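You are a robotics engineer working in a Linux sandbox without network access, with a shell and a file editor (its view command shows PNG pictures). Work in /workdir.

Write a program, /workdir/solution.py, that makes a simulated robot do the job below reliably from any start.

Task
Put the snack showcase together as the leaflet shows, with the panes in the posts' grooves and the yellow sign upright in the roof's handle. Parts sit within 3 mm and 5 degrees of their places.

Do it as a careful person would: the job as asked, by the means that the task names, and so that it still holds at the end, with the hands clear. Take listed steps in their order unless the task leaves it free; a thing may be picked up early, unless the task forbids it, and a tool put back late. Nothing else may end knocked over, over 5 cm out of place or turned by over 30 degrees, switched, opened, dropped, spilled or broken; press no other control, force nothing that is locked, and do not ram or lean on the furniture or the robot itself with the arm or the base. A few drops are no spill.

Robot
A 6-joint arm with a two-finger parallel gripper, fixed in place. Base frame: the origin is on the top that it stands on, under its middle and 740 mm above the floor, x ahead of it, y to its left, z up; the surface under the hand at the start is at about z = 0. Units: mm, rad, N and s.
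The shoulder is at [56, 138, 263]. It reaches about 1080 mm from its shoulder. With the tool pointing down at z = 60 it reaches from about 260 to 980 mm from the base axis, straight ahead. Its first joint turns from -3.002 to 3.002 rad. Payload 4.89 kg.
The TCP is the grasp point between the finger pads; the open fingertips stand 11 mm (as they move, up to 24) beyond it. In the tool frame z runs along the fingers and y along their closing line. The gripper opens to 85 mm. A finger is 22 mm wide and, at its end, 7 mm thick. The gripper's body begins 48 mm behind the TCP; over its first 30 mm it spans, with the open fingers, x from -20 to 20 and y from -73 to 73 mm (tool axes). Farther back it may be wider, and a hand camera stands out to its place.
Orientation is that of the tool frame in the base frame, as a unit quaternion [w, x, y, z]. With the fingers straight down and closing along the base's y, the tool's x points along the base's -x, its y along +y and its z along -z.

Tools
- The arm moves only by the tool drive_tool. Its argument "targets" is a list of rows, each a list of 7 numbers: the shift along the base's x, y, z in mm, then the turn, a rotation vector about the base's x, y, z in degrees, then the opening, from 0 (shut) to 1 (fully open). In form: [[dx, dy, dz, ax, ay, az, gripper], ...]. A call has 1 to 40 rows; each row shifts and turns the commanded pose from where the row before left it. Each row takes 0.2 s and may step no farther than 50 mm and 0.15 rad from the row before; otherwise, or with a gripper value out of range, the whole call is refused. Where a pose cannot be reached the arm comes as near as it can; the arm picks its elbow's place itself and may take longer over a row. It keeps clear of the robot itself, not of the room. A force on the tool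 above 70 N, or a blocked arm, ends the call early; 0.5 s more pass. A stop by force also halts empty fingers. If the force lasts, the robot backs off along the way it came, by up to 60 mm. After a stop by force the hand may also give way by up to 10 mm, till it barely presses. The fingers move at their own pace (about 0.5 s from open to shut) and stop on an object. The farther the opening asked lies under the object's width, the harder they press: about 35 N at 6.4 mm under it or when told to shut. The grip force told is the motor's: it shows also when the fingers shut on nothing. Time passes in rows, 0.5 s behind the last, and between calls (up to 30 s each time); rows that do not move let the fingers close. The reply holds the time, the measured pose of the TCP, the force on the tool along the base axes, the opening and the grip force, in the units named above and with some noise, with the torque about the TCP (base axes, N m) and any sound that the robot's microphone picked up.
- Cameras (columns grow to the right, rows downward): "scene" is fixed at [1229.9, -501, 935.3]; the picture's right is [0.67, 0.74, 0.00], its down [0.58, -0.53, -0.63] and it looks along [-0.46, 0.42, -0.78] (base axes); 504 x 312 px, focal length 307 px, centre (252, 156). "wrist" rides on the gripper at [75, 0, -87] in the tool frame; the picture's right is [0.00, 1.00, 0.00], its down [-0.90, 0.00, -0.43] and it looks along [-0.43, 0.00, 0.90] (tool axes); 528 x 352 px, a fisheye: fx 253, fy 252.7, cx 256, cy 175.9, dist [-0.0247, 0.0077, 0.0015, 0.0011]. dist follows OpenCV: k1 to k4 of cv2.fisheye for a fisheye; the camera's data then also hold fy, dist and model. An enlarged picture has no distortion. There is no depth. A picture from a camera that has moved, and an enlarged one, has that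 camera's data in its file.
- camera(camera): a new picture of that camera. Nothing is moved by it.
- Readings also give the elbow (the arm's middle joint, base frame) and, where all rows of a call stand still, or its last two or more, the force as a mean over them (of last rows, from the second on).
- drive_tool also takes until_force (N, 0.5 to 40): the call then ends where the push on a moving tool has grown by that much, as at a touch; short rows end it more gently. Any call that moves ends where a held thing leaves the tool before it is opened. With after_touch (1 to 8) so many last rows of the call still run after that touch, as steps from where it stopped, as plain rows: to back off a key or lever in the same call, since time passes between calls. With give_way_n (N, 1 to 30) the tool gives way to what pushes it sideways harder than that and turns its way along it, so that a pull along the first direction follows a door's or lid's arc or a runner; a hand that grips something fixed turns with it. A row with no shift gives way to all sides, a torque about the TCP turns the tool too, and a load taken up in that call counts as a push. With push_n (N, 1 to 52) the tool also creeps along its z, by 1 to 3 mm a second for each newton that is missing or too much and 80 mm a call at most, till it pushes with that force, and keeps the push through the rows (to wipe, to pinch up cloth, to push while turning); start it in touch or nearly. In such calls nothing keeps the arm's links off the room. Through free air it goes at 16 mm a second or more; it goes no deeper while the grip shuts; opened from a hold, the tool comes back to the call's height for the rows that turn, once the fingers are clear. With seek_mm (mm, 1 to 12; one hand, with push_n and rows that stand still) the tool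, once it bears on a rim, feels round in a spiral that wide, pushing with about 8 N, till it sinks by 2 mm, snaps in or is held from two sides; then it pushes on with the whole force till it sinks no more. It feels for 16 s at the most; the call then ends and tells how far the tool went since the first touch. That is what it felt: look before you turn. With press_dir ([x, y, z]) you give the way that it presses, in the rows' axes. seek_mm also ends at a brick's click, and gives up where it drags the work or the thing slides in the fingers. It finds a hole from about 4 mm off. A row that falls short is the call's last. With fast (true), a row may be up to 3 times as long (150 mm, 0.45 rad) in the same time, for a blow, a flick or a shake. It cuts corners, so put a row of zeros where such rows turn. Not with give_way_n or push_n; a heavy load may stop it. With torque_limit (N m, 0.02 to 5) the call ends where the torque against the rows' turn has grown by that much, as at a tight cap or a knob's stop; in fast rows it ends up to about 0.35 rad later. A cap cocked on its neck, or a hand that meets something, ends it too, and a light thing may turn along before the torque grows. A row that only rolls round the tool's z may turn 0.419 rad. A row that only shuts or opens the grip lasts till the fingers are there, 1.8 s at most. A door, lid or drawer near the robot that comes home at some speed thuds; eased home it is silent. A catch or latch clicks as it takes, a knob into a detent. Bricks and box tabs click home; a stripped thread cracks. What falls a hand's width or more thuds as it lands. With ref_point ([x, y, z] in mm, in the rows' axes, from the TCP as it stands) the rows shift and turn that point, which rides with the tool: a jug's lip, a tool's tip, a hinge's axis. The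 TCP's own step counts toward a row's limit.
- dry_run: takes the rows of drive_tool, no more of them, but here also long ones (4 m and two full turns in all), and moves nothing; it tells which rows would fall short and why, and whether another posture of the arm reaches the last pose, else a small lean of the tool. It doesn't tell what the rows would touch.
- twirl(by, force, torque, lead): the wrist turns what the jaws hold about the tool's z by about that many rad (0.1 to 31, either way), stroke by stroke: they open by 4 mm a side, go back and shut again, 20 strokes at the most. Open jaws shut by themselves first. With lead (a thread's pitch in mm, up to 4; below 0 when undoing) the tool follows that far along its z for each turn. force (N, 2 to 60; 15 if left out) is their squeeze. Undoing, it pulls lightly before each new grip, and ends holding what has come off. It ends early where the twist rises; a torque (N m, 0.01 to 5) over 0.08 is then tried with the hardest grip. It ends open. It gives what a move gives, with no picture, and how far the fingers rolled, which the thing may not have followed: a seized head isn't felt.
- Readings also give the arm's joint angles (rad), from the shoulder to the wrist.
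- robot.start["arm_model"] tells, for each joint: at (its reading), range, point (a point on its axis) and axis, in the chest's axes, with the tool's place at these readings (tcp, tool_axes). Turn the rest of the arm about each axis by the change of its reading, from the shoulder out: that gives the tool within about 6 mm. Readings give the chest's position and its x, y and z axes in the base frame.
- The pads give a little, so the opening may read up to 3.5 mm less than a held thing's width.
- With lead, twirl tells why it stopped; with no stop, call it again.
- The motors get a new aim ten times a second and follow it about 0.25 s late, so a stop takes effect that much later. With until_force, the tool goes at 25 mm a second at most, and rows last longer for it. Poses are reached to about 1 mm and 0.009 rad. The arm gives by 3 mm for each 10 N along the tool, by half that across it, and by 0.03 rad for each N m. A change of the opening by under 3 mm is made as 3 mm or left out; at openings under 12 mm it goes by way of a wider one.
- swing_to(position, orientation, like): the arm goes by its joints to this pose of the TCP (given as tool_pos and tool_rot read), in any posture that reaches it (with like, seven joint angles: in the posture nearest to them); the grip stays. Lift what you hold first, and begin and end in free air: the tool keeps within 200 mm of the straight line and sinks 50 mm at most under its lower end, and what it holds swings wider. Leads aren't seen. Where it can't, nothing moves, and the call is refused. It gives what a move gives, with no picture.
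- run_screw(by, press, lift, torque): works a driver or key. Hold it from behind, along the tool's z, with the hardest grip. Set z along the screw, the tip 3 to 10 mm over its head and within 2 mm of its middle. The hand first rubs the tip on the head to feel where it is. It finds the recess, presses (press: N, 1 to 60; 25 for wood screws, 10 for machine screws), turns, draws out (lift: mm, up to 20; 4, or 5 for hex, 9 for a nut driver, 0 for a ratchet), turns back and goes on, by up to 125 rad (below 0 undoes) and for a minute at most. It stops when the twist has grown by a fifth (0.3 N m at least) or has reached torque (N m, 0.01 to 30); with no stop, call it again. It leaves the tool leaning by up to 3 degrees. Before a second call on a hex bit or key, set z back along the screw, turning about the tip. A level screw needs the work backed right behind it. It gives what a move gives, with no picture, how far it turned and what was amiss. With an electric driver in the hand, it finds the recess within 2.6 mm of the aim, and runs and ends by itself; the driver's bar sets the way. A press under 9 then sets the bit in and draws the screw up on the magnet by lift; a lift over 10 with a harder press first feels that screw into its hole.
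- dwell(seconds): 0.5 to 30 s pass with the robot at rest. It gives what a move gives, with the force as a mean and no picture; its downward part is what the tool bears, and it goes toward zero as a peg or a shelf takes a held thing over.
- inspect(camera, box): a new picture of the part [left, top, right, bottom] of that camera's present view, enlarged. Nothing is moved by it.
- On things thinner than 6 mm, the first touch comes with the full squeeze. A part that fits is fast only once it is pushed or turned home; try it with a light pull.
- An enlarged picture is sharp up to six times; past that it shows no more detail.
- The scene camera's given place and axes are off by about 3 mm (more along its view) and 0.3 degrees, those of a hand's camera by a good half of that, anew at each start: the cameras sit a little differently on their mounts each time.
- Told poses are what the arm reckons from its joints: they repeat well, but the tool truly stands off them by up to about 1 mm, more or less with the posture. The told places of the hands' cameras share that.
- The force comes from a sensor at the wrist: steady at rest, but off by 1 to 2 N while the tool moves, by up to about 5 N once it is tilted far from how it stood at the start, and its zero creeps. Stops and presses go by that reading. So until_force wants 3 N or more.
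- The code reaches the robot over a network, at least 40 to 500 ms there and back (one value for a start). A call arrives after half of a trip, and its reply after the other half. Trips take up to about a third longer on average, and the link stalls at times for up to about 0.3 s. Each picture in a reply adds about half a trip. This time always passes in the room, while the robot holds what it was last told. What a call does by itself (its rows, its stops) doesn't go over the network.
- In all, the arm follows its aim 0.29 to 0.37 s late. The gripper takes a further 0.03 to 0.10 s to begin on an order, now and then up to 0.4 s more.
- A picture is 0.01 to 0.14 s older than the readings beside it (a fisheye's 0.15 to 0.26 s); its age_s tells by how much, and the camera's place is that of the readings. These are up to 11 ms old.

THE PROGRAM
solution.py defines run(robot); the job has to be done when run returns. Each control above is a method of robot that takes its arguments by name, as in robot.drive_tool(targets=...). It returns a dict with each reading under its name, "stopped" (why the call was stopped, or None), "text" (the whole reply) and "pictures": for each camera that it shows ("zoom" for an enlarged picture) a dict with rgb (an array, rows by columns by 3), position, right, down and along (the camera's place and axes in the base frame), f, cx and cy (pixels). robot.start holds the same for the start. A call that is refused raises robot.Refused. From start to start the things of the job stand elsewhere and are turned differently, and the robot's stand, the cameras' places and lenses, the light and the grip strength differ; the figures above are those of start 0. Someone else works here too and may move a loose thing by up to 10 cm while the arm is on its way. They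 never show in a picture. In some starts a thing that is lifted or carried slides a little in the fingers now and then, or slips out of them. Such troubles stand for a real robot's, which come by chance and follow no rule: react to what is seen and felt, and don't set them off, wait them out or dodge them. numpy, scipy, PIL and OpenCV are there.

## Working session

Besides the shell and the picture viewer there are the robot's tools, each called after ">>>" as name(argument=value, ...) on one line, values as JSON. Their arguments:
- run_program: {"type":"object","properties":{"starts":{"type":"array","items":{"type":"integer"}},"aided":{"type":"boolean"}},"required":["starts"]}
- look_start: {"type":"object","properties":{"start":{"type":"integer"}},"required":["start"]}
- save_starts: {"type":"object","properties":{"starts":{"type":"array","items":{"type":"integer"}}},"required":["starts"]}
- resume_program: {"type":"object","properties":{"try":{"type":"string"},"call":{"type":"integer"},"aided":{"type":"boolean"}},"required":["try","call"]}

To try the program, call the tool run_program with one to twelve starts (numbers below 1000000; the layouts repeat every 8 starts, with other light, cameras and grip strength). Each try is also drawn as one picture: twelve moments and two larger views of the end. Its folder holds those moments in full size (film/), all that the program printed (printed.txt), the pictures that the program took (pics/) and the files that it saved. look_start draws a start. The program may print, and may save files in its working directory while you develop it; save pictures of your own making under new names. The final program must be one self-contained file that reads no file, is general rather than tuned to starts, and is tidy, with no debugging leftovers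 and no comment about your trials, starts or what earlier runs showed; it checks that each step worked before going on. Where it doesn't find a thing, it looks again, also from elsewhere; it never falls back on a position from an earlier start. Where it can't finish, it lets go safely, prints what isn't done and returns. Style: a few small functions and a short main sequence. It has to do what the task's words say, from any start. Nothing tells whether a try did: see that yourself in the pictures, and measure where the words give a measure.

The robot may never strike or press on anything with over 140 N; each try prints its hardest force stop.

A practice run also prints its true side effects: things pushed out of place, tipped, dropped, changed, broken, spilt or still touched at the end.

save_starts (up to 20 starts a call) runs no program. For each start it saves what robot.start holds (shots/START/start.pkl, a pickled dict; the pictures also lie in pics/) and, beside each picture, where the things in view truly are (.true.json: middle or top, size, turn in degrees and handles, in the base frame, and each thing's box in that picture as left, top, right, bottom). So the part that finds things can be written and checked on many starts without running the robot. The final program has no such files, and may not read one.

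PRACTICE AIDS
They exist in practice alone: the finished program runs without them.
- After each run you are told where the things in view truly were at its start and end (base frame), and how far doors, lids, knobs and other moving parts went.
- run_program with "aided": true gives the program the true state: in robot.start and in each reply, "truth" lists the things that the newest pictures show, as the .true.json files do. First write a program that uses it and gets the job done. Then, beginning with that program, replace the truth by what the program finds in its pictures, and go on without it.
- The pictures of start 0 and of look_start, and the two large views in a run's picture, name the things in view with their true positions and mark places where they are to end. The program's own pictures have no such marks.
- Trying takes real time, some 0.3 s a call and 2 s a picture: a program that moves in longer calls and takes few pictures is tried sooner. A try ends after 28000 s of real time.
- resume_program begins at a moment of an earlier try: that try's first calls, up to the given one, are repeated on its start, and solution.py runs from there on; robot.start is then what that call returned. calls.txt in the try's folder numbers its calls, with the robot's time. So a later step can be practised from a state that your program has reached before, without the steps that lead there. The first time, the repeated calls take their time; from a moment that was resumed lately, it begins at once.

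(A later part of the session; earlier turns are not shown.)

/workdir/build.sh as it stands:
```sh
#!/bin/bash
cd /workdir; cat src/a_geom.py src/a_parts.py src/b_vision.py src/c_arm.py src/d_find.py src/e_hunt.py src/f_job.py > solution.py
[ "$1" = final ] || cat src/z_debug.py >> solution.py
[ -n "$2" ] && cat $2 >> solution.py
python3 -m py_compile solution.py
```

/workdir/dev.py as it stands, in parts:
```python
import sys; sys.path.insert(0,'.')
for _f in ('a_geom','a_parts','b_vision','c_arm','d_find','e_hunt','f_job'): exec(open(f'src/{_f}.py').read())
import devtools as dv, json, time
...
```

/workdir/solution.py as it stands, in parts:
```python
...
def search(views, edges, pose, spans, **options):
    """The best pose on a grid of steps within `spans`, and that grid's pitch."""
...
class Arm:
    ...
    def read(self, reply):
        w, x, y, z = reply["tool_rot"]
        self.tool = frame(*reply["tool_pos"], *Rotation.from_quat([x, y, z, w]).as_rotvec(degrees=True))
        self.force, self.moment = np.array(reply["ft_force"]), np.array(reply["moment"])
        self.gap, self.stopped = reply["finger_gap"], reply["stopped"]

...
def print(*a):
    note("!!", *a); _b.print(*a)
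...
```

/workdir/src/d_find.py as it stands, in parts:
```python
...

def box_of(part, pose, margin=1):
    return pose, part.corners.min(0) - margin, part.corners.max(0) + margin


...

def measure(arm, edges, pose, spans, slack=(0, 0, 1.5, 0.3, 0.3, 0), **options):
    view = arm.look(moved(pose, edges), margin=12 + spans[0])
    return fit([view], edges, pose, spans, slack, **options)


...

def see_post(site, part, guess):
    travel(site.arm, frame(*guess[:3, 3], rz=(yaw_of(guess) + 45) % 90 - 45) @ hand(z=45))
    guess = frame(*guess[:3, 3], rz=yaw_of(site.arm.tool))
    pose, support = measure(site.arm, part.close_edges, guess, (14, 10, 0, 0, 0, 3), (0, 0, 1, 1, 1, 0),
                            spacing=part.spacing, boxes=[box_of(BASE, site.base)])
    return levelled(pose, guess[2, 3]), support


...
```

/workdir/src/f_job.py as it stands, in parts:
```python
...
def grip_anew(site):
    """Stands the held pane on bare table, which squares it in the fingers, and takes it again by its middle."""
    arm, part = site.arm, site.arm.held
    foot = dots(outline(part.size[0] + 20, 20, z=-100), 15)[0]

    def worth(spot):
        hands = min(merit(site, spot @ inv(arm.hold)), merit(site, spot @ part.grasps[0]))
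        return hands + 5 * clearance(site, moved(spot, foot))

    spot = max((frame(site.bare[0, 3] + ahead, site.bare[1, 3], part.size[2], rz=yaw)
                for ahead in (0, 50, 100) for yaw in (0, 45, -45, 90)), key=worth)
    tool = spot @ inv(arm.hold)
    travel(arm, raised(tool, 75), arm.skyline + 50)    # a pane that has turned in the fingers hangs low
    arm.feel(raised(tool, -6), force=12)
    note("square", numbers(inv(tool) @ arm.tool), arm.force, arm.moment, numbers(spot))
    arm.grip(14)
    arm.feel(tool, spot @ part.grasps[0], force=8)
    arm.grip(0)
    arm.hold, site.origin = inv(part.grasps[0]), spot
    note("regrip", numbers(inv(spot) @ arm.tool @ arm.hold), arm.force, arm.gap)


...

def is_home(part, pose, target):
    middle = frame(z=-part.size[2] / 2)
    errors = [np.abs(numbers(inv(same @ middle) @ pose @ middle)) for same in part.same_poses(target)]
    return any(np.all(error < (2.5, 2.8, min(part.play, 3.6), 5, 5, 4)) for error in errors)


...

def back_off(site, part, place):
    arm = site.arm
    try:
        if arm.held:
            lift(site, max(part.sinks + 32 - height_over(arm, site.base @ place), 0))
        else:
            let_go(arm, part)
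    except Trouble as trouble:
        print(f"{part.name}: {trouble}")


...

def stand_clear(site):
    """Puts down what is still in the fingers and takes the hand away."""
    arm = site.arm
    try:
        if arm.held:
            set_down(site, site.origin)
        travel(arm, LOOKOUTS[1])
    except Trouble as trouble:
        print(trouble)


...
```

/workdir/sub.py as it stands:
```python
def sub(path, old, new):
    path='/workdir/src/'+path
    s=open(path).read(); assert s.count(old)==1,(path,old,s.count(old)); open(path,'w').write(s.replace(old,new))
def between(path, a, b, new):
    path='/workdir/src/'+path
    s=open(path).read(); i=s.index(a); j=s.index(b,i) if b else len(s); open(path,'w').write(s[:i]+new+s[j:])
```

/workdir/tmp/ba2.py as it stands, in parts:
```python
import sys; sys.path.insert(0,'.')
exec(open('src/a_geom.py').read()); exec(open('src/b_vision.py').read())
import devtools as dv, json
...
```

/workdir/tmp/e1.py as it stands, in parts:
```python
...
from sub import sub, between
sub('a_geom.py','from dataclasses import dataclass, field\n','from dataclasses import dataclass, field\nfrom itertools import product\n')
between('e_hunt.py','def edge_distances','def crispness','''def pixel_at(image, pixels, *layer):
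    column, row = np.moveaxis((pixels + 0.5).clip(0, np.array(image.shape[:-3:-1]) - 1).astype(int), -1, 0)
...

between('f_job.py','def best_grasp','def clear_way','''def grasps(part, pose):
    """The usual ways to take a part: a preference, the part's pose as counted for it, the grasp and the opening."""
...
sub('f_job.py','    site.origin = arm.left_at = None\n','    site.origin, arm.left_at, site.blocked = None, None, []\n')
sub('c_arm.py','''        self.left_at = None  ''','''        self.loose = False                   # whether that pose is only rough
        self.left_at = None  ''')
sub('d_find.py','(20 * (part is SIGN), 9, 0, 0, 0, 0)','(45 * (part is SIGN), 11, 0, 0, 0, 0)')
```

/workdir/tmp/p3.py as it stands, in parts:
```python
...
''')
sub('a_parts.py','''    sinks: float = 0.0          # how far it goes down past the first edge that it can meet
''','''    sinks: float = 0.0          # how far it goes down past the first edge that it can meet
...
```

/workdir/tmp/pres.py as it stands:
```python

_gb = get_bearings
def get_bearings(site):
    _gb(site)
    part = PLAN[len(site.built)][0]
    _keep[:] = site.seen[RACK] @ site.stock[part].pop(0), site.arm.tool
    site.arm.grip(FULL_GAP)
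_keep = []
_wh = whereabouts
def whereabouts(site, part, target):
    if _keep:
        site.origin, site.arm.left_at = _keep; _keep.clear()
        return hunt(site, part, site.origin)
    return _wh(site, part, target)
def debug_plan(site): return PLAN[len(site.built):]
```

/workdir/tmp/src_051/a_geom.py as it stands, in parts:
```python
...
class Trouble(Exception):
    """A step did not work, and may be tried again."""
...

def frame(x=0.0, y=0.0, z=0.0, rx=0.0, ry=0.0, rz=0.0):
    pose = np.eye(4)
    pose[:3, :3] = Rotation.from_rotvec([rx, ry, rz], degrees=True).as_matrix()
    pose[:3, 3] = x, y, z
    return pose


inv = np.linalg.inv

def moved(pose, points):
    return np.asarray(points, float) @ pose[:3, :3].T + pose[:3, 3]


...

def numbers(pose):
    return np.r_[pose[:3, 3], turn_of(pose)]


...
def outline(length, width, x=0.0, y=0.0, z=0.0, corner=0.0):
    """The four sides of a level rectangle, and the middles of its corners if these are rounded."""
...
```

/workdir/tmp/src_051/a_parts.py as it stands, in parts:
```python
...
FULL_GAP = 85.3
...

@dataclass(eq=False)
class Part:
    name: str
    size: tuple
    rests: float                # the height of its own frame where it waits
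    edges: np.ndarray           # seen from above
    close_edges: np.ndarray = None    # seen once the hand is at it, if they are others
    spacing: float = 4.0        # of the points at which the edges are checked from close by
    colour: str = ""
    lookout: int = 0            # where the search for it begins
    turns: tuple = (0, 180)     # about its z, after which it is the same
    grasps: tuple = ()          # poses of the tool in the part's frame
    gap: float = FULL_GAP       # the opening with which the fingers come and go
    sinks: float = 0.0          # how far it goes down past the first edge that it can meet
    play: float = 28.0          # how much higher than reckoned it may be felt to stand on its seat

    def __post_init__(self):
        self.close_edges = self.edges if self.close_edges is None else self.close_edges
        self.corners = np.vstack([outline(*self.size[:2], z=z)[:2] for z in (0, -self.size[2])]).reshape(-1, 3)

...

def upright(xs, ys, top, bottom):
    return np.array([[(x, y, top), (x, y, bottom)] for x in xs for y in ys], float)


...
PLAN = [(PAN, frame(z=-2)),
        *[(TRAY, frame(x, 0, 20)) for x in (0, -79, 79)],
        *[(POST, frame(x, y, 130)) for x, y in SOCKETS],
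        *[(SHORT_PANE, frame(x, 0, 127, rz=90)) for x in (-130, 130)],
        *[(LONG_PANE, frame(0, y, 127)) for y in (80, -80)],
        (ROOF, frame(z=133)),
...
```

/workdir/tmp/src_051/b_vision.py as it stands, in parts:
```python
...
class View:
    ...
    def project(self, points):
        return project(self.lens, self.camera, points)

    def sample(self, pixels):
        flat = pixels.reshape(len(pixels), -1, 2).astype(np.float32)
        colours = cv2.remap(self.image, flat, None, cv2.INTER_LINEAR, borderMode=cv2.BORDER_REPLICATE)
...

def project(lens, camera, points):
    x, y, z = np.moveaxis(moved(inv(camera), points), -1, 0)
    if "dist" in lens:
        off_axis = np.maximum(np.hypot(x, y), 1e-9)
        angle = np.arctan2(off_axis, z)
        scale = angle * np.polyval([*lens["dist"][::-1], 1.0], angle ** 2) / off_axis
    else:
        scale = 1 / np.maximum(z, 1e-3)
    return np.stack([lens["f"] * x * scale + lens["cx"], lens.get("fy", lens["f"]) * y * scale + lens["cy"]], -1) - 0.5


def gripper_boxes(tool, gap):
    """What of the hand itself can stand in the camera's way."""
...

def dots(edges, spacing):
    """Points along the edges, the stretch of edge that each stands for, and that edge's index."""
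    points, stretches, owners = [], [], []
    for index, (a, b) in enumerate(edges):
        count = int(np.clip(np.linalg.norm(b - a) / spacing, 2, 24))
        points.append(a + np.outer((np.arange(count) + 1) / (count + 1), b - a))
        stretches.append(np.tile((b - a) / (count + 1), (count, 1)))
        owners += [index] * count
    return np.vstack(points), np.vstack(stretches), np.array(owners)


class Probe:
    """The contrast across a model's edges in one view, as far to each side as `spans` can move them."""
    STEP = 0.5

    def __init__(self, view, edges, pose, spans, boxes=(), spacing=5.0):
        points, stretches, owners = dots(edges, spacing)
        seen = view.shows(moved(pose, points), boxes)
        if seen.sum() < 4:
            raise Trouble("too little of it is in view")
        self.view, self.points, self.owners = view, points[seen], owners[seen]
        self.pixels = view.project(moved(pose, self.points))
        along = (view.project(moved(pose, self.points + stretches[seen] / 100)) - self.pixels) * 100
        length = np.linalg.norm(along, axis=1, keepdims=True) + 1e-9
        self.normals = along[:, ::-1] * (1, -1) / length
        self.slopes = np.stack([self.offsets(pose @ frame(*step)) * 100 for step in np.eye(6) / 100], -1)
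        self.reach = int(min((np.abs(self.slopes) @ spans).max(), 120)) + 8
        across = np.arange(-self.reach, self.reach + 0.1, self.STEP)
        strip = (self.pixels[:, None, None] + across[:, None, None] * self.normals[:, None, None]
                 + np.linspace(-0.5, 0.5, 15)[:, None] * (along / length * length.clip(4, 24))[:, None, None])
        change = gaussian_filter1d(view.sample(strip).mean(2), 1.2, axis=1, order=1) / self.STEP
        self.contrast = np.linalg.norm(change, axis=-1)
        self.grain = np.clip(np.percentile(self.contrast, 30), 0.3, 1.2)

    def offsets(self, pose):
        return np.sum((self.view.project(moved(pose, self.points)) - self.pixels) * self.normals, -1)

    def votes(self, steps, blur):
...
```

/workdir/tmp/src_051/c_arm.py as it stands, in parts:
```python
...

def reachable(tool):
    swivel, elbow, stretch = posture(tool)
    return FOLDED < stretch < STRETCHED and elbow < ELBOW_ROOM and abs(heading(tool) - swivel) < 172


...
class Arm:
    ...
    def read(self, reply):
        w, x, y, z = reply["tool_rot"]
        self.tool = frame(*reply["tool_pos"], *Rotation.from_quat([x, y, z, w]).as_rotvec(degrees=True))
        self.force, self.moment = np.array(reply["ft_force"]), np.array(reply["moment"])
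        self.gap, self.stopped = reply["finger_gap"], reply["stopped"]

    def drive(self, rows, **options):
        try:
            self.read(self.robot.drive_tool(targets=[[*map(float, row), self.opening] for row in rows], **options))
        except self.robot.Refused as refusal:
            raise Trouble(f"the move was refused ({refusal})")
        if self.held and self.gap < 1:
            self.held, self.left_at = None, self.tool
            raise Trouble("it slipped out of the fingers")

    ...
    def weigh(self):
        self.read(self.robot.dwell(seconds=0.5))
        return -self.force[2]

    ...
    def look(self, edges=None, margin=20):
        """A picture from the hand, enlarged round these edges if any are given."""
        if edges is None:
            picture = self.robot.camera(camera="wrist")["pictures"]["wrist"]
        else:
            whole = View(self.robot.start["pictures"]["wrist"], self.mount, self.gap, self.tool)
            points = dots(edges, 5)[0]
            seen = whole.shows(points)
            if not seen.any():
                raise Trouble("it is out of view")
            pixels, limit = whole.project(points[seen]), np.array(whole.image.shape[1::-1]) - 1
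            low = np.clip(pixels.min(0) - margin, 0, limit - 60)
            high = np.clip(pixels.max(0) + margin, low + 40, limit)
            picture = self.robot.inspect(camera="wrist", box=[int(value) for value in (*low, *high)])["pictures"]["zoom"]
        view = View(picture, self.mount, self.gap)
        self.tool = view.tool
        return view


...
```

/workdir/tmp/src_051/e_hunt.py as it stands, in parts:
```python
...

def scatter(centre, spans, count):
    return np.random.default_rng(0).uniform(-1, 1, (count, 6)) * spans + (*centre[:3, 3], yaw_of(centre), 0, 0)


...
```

```bash
cd /workdir && cat > tmp/one.py <<'E'
def debug_plan(site): return PLAN[len(site.built):len(site.built)+1]
E
python3 res.py 051_start14 9; cat tmp/r.py tmp/pres.py tmp/one.py > tmp/x3.py; ./build.sh dev tmp/x3.py; grep -n "grasp short" runs/051_start14/log.txt | head -3 | cut -c1-100
```

```text
163:[383:813] grasp short pane [861.17 -35.81 132.93  -1.9    0.42 -24.69] [  0.   0. -15.   0. 165.
180:[432:914] grasp short pane [856.95 -45.   132.87   2.59  -0.57 -24.68] [  0.   0.  -5.   0. 180.
193:[474:1028] grasp short pane [871.76 -12.55 132.96   1.41  -0.31 -24.73] [  0.   0. -15.   0. 165
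```

>>> resume_program(try="051_start14", call=485, aided=true)

```text
start 14: the program ran to its end; ended at 1284 s after 96 calls; force stops 0; side effects: none; picture: runs/054_start14/film.png
truly, at the start (base frame, mm): showcase base middle [604.0, -165.0, 29.0], turned 4.0 degrees; water pan middle [295.0, -12.0, 14.0], turned 19.0 degrees; snack tray middle [819.0, -289.0, 10.0], turned 6.0 degrees; snack tray middle [927.0, -295.0, 10.0], turned -6.0 degrees; snack tray middle [1055.0, -252.0, 10.0], turned -13.0 degrees; corner post middle [446.0, -16.0, 84.0], turned 7.0 degrees; corner post middle [506.0, -9.0, 84.0], turned 7.0 degrees; corner post middle [565.0, -2.0, 84.0], turned 7.0 degrees; corner post middle [625.0, 5.0, 84.0], turned 7.0 degrees; short pane middle [860.0, -37.0, 70.0], turned -25.0 degrees; short pane middle [874.0, -7.0, 70.0], turned -25.0 degrees; long pane middle [888.0, 23.0, 70.0], turned -25.0 degrees; long pane middle [901.0, 53.0, 70.0], turned -25.0 degrees; showcase roof middle [283.0, -220.0, 20.0], turned 0.0 degrees; snack sign middle [846.0, -69.0, 36.0], turned -25.0 degrees; post block middle [535.0, -5.0, 12.0], turned 7.0 degrees
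truly, at the end (base frame, mm): showcase base middle [604.0, -165.0, 29.0], turned 4.0 degrees; water pan middle [604.0, -165.0, 36.0], turned 4.0 degrees; snack tray middle [604.0, -165.0, 62.0], turned 4.0 degrees; snack tray middle [526.0, -170.0, 62.0], turned 4.0 degrees; snack tray middle [683.0, -159.0, 62.0], turned 4.0 degrees; corner post middle [469.0, -95.0, 102.0], turned 4.0 degrees; corner post middle [728.0, -76.0, 102.0], turned 4.0 degrees; corner post middle [480.0, -254.0, 102.0], turned 4.0 degrees; corner post middle [740.0, -235.0, 102.0], turned 4.0 degrees; short pane middle [475.0, -174.0, 116.0], turned 94.0 degrees; short pane middle [734.0, -156.0, 116.0], turned 94.0 degrees; long pane middle [886.0, 20.0, 70.0], turned -25.0 degrees; long pane middle [900.0, 50.0, 70.0], turned -25.0 degrees; showcase roof middle [283.0, -220.0, 20.0], turned 0.0 degrees; snack sign middle [844.0, -72.0, 36.0], turned -25.0 degrees; post block middle [535.0, -5.0, 12.0], turned 6.0 degrees
short pane: the arm did not get there (stopped in row 8: the force on the tool changed by as much as was asked; the commanded pose now lies on the row's line, as far along as the tool got)
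the showcase is together
```

```bash
cd /workdir && cat > strip.py <<'E'
"""src/*.py -> solution.py without the development calls"""
import re
parts=[open(f'src/{n}.py').read().strip('\n') for n in ('a_geom','a_parts','b_vision','c_arm','d_find','e_hunt','f_job')]
text='\n\n\n'.join(parts)+'\n'
lines=[l.rstrip() for l in text.split('\n') if not re.match(r'\s*(note|debug_trouble)\(',l)]
text='\n'.join(lines).replace('debug_plan(site)','PLAN')
assert not re.search(r'\bnote\b|debug|_dump',text)
open('solution.py','w').write(text)
E
cat > build.sh <<'E'
#!/bin/bash
cd /workdir
if [ "$1" = final ]; then python3 strip.py; else
for f in a_geom a_parts b_vision c_arm d_find e_hunt f_job z_debug; do cat src/$f.py; echo; echo; done > solution.py
[ -n "$2" ] && cat $2 >> solution.py; fi
python3 -m py_compile solution.py
E
./build.sh final; wc solution.py; awk 'length>120{print FILENAME":"NR": "length": "$0}' solution.py; python3 -m pyflakes solution.py 2>&1 | head; python3 - <<'E'
import ast,re
s=open('/workdir/solution.py').read(); t=ast.parse(s)
names=[n.name for n in ast.walk(t) if isinstance(n,(ast.FunctionDef,ast.ClassDef))]+[x.id for n in t.body if isinstance(n,ast.Assign) for g in n.targets for x in ast.walk(g) if isinstance(x,ast.Name)]
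print([n for n in names if len(re.findall(r'\b'+n+r'\b',s))<2])
for a in re.findall(r'self\.(\w+)',s):
    if len(re.findall(r'\.'+a+r'\b',s))<2: print('attr',a)
F=[(n.end_lineno-n.lineno+1,n.name) for n in ast.walk(t) if isinstance(n,ast.FunctionDef)]; print(len(F),sorted(F)[::-1][:12])
print([n.name for n in ast.walk(t) if isinstance(n,ast.FunctionDef) and not ast.get_docstring(n)])
E
```

```text
 1373  8568 64777 solution.py
solution.py:75: 124:     sides += [[(s * (a - 0.55 * corner), t * (b - 0.05 * corner), 0), (s * (a - 0.05 * corner), t * (b - 0.55 * corner), 0)]
solution.py:128: 121: HAND = np.vstack([outline(40, 146, z=-48), outline(30, 50, 80, z=-65), outline(80, 80, z=-120), outline(90, 90, z=-200)])
solution.py:519: 121:             picture = self.robot.inspect(camera="wrist", box=[int(value) for value in (*low, *high)])["pictures"]["zoom"]
solution.py:908: 123:     guesses = np.vstack([scatter(centre, (150, 150, 0, 25, 20, 90), 50000), scatter(centre, (70, 60, 0, 3, 3, 22), 20000)])
solution.py:976: 123:     """More ways for a pane that has fallen: off its middle and, if it lies low, at a slant that it follows when lifted."""
solution.py:983: 121:         tool = same @ frame(z=-part.size[2] * (flip > 0), rx=flip) @ grasp @ frame(0, aside, 13, rx=slant) @ frame(z=-13)
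python3.13: No module named pyflakes
['__post_init__']
attr turns
attr owners
attr moment
129 [(30, 'pick_up'), (29, 'calibrate_wrist'), (25, 'spot'), (24, 'lower'), (20, 'advance'), (19, 'likely_poses'), (19, 'fit'), (18, 'pull_nearer'), (18, 'pane_poses'), (18, 'grip_anew'), (18, '__init__'), (17, 'take')]
['frame', 'moved', 'turn_of', 'numbers', 'yaw_of', 'tilt_of', 'apart', 'raised', 'upright', 'pane', 'project', 'best_fit', 'reachable', 'box_of', 'levelled', 'measure', 'see_post', 'pixel_at', 'scatter', 'height_over', 'is_home', 'back_off', 'run', '__post_init__', 'same_poses', '__init__', 'project', 'sample', '__init__', 'offsets', 'over', 'box', '__init__', 'read', 'drive', 'grip', 'weigh', 'misfit', 'misfit', 'misfit', 'misfits', 'brightness', 'resting', 'worth', 'cost', 'worth', 'tool', 'worth']
```

```bash
cd /workdir && grep -n "dots(" src/*.py | grep -v "\[0\]" ; grep -n "owners\|moment" src/*.py | cut -c1-150; python3 - <<'E'
from sub import *
import re
sub('a_geom.py','''    sides += [[(s * (a - 0.55 * corner), t * (b - 0.05 * corner), 0), (s * (a - 0.05 * corner), t * (b - 0.55 * corner), 0)]
              for s in (-1, 1) for t in (-1, 1) if corner]
''','''    bend = np.array([(a - 0.55 * corner, b - 0.05 * corner, 0), (a - 0.05 * corner, b - 0.55 * corner, 0)])
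    sides += [bend * (s, t, 1) for s in (-1, 1) for t in (-1, 1) if corner]
''')
sub('a_geom.py','''def frame(x=0.0, y=0.0, z=0.0, rx=0.0, ry=0.0, rz=0.0):
''','''def frame(x=0.0, y=0.0, z=0.0, rx=0.0, ry=0.0, rz=0.0):
    """A pose from a place and a rotation vector."""
''')
sub('a_geom.py','''def moved(pose, points):
''','''def moved(pose, points):
    """Points given in the pose's own frame, as seen from outside."""
''')
sub('a_geom.py','''def numbers(pose):
''','''def numbers(pose):
    """The six numbers that `frame` makes this pose from."""
''')
sub('a_parts.py','''HAND = np.vstack([outline(40, 146, z=-48), outline(30, 50, 80, z=-65), outline(80, 80, z=-120), outline(90, 90, z=-200)])
''','''HAND = np.vstack([outline(40, 146, z=-48), outline(30, 50, 80, z=-65),
                  outline(80, 80, z=-120), outline(90, 90, z=-200)])
''')
sub('a_parts.py','''def upright(xs, ys, top, bottom):
''','''def upright(xs, ys, top, bottom):
    """Vertical edges at each x and y."""
''')
between('a_parts.py','@dataclass(eq=False)','    def __post_init__','''@dataclass(eq=False)
class Part:
    """A kind of part: its shape, and how it is found, gripped and put in."""
    name: str
    size: tuple
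    rests: float                    # the height of its own frame where it waits
    edges: np.ndarray               # seen from above
    close_edges: np.ndarray = None  # seen once the hand is at it, if they are others
    spacing: float = 4.0            # of the points at which the edges are checked from close by
    colour: str = ""
    lookout: int = 0                # where the search for it begins
    turns: tuple = (0, 180)         # about its z, after which it is the same
    grasps: tuple = ()              # poses of the tool in the part's frame
    gap: float = FULL_GAP           # the opening with which the fingers come and go
    sinks: float = 0.0              # how far it goes down past the first edge that it can meet
    play: float = 28.0              # how much higher than reckoned it may be felt to stand on its seat

''')
between('b_vision.py','def dots(edges, spacing):','class Probe','''def dots(edges, spacing):
    """Points along the edges, and the stretch of edge that each stands for."""
    points, stretches = [], []
    for a, b in edges:
        count = int(np.clip(np.linalg.norm(b - a) / spacing, 2, 24))
        points.append(a + np.outer((np.arange(count) + 1) / (count + 1), b - a))
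        stretches.append(np.tile((b - a) / (count + 1), (count, 1)))
    return np.vstack(points), np.vstack(stretches)


''')
sub('b_vision.py','points, stretches, owners = dots(edges, spacing)','points, stretches = dots(edges, spacing)')
sub('b_vision.py','self.view, self.points, self.owners = view, points[seen], owners[seen]','self.view, self.points = view, points[seen]')
sub('b_vision.py','''def project(lens, camera, points):
    x, y, z = np.moveaxis(moved(inv(camera), points), -1, 0)
    if "dist" in lens:
        off_axis = np.maximum(np.hypot(x, y), 1e-9)
        angle = np.arctan2(off_axis, z)
        scale = angle * np.polyval([*lens["dist"][::-1], 1.0], angle ** 2) / off_axis
    else:
        scale = 1 / np.maximum(z, 1e-3)
    return np.stack([lens["f"] * x * scale + lens["cx"], lens.get("fy", lens["f"]) * y * scale + lens["cy"]], -1) - 0.5


''','')
sub('b_vision.py','''        return project(self.lens, self.camera, points)

    def sample(self, pixels):
''','''        """The pixels at which the points appear."""
        lens, (x, y, z) = self.lens, np.moveaxis(moved(inv(self.camera), points), -1, 0)
        if "dist" in lens:
            off_axis = np.maximum(np.hypot(x, y), 1e-9)
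            angle = np.arctan2(off_axis, z)
            scale = angle * np.polyval([*lens["dist"][::-1], 1.0], angle ** 2) / off_axis
        else:
            scale = 1 / np.maximum(z, 1e-3)
        across, down = lens["f"] * x * scale, lens.get("fy", lens["f"]) * y * scale
        return np.stack([across + lens["cx"], down + lens["cy"]], -1) - 0.5

    def sample(self, pixels):
        """The colours at these pixels."""
''')
sub('b_vision.py','''    def offsets(self, pose):
''','''    def offsets(self, pose):
        """How far, in pixels, this pose moves each point across its edge."""
''')
sub('c_arm.py','''def reachable(tool):
''','''def reachable(tool):
    """Whether the arm can take this pose, short of its joints' ends and clear of the wall."""
''')
between('c_arm.py','        self.force, self.moment','        if self.held and self.gap < 1','''        self.force, self.gap, self.stopped = np.array(reply["ft_force"]), reply["finger_gap"], reply["stopped"]

    def call(self, control, **arguments):
        try:
            return getattr(self.robot, control)(**arguments)
        except self.robot.Refused as refusal:
            raise Trouble(f"{control} was refused ({refusal})")

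    def drive(self, rows, **options):
        """Runs rows of shifts and turns, and notices if the load is lost."""
        self.read(self.call("drive_tool", targets=[[*map(float, row), self.opening] for row in rows], **options))
''')
sub('c_arm.py','self.robot.dwell(seconds=0.5)','self.call("dwell", seconds=0.5)')
sub('c_arm.py','self.robot.camera(camera="wrist")','self.call("camera", camera="wrist")')
sub('c_arm.py','''            picture = self.robot.inspect(camera="wrist", box=[int(value) for value in (*low, *high)])["pictures"]["zoom"]
''','''            box = [int(value) for value in (*low, *high)]
            picture = self.call("inspect", camera="wrist", box=box)["pictures"]["zoom"]
''')
sub('e_hunt.py','''    guesses = np.vstack([scatter(centre, (150, 150, 0, 25, 20, 90), 50000), scatter(centre, (70, 60, 0, 3, 3, 22), 20000)])
''','''    guesses = np.vstack([scatter(centre, (150, 150, 0, 25, 20, 90), 50000),
                         scatter(centre, (70, 60, 0, 3, 3, 22), 20000)])
''')
sub('e_hunt.py','''def scatter(centre, spans, count):
''','''def scatter(centre, spans, count):
    """Guesses (place, yaw and two tilts) strewn round the centre."""
''')
sub('f_job.py','"""More ways for a pane that has fallen: off its middle and, if it lies low, at a slant that it follows when lifted."""',
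    '"""More ways for a fallen pane: off its middle and, if it lies low, at a slant that it follows when lifted."""')
sub('f_job.py','''        tool = same @ frame(z=-part.size[2] * (flip > 0), rx=flip) @ grasp @ frame(0, aside, 13, rx=slant) @ frame(z=-13)
''','''        edge = same @ frame(z=-part.size[2] * (flip > 0), rx=flip)
        tool = edge @ grasp @ frame(0, aside, 13, rx=slant) @ frame(z=-13)
''')
sub('d_find.py','''def box_of(part, pose, margin=1):
''','''def box_of(part, pose, margin=1):
    """A box (pose, low, high) round the part."""
''')
sub('d_find.py','''def measure(arm, edges, pose, spans, slack=(0, 0, 1.5, 0.3, 0.3, 0), **options):
''','''def measure(arm, edges, pose, spans, slack=(0, 0, 1.5, 0.3, 0.3, 0), **options):
    """Fits the edges in an enlarged picture from where the hand is."""
''')
sub('d_find.py','''def see_post(site, part, guess):
''','''def see_post(site, part, guess):
    """A post is measured from just above its top."""
''')
sub('f_job.py','''def is_home(part, pose, target):
''','''def is_home(part, pose, target):
    """Whether a measured pose lies within the task's tolerance of the target."""
''')
sub('f_job.py','''def back_off(site, part, place):
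''','''def back_off(site, part, place):
    """After a mishap: lifts the part clear of its place, or draws the empty hand off."""
''')
sub('f_job.py','''    stand_clear(site)''','''    finally:
        stand_clear(site)''') if open('src/f_job.py').read().count('    stand_clear(site)')==1 else print('??')
s=open('src/f_job.py').read().replace(', arm.moment',''); open('src/f_job.py','w').write(s)
E
grep -n "project(" src/*.py | grep -v "view.project\|self.project\|whole.project"; tail -16 src/f_job.py; ./build.sh final; awk 'length>120{print FILENAME":"NR": "length": "$0}' solution.py; wc -l solution.py
```

```text
src/b_vision.py:61:def dots(edges, spacing):
src/b_vision.py:77:        points, stretches, owners = dots(edges, spacing)
src/b_vision.py:63:    points, stretches, owners = [], [], []
src/b_vision.py:68:        owners += [index] * count
src/b_vision.py:69:    return np.vstack(points), np.vstack(stretches), np.array(owners)
src/b_vision.py:77:        points, stretches, owners = dots(edges, spacing)
src/b_vision.py:81:        self.view, self.points, self.owners = view, points[seen], owners[seen]
src/c_arm.py:63:        self.force, self.moment = np.array(reply["ft_force"]), np.array(reply["moment"])
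src/f_job.py:257:    note("square", numbers(inv(tool) @ arm.tool), arm.force, arm.moment, numbers(spot))
src/f_job.py:303:    note("lower", part.name, touched, numbers(inv(target) @ arm.tool @ arm.hold), arm.force, arm.moment)
src/f_job.py:307:        note("seek", part.name, touched, numbers(inv(target) @ arm.tool @ arm.hold), arm.force, arm.moment)
src/b_vision.py:13:    def project(self, points):
src/z_debug.py:39:        for u in v.project(P):
    except Trouble as trouble:
        print(trouble)


def run(robot):
    site = Site(Arm(robot))
    try:
        get_bearings(site)
        for part, place in debug_plan(site):
            install(site, part, place)
            site.built.append((part, place))
        print("the showcase is together")
    except Stuck as reason:
        print(f"{reason}; not done:", ", ".join(part.name for part, _ in PLAN[len(site.built):]))
    finally:
        stand_clear(site)
1392 solution.py
```

```bash
cd /workdir && ./build.sh dev
```

```text
(no output)
```

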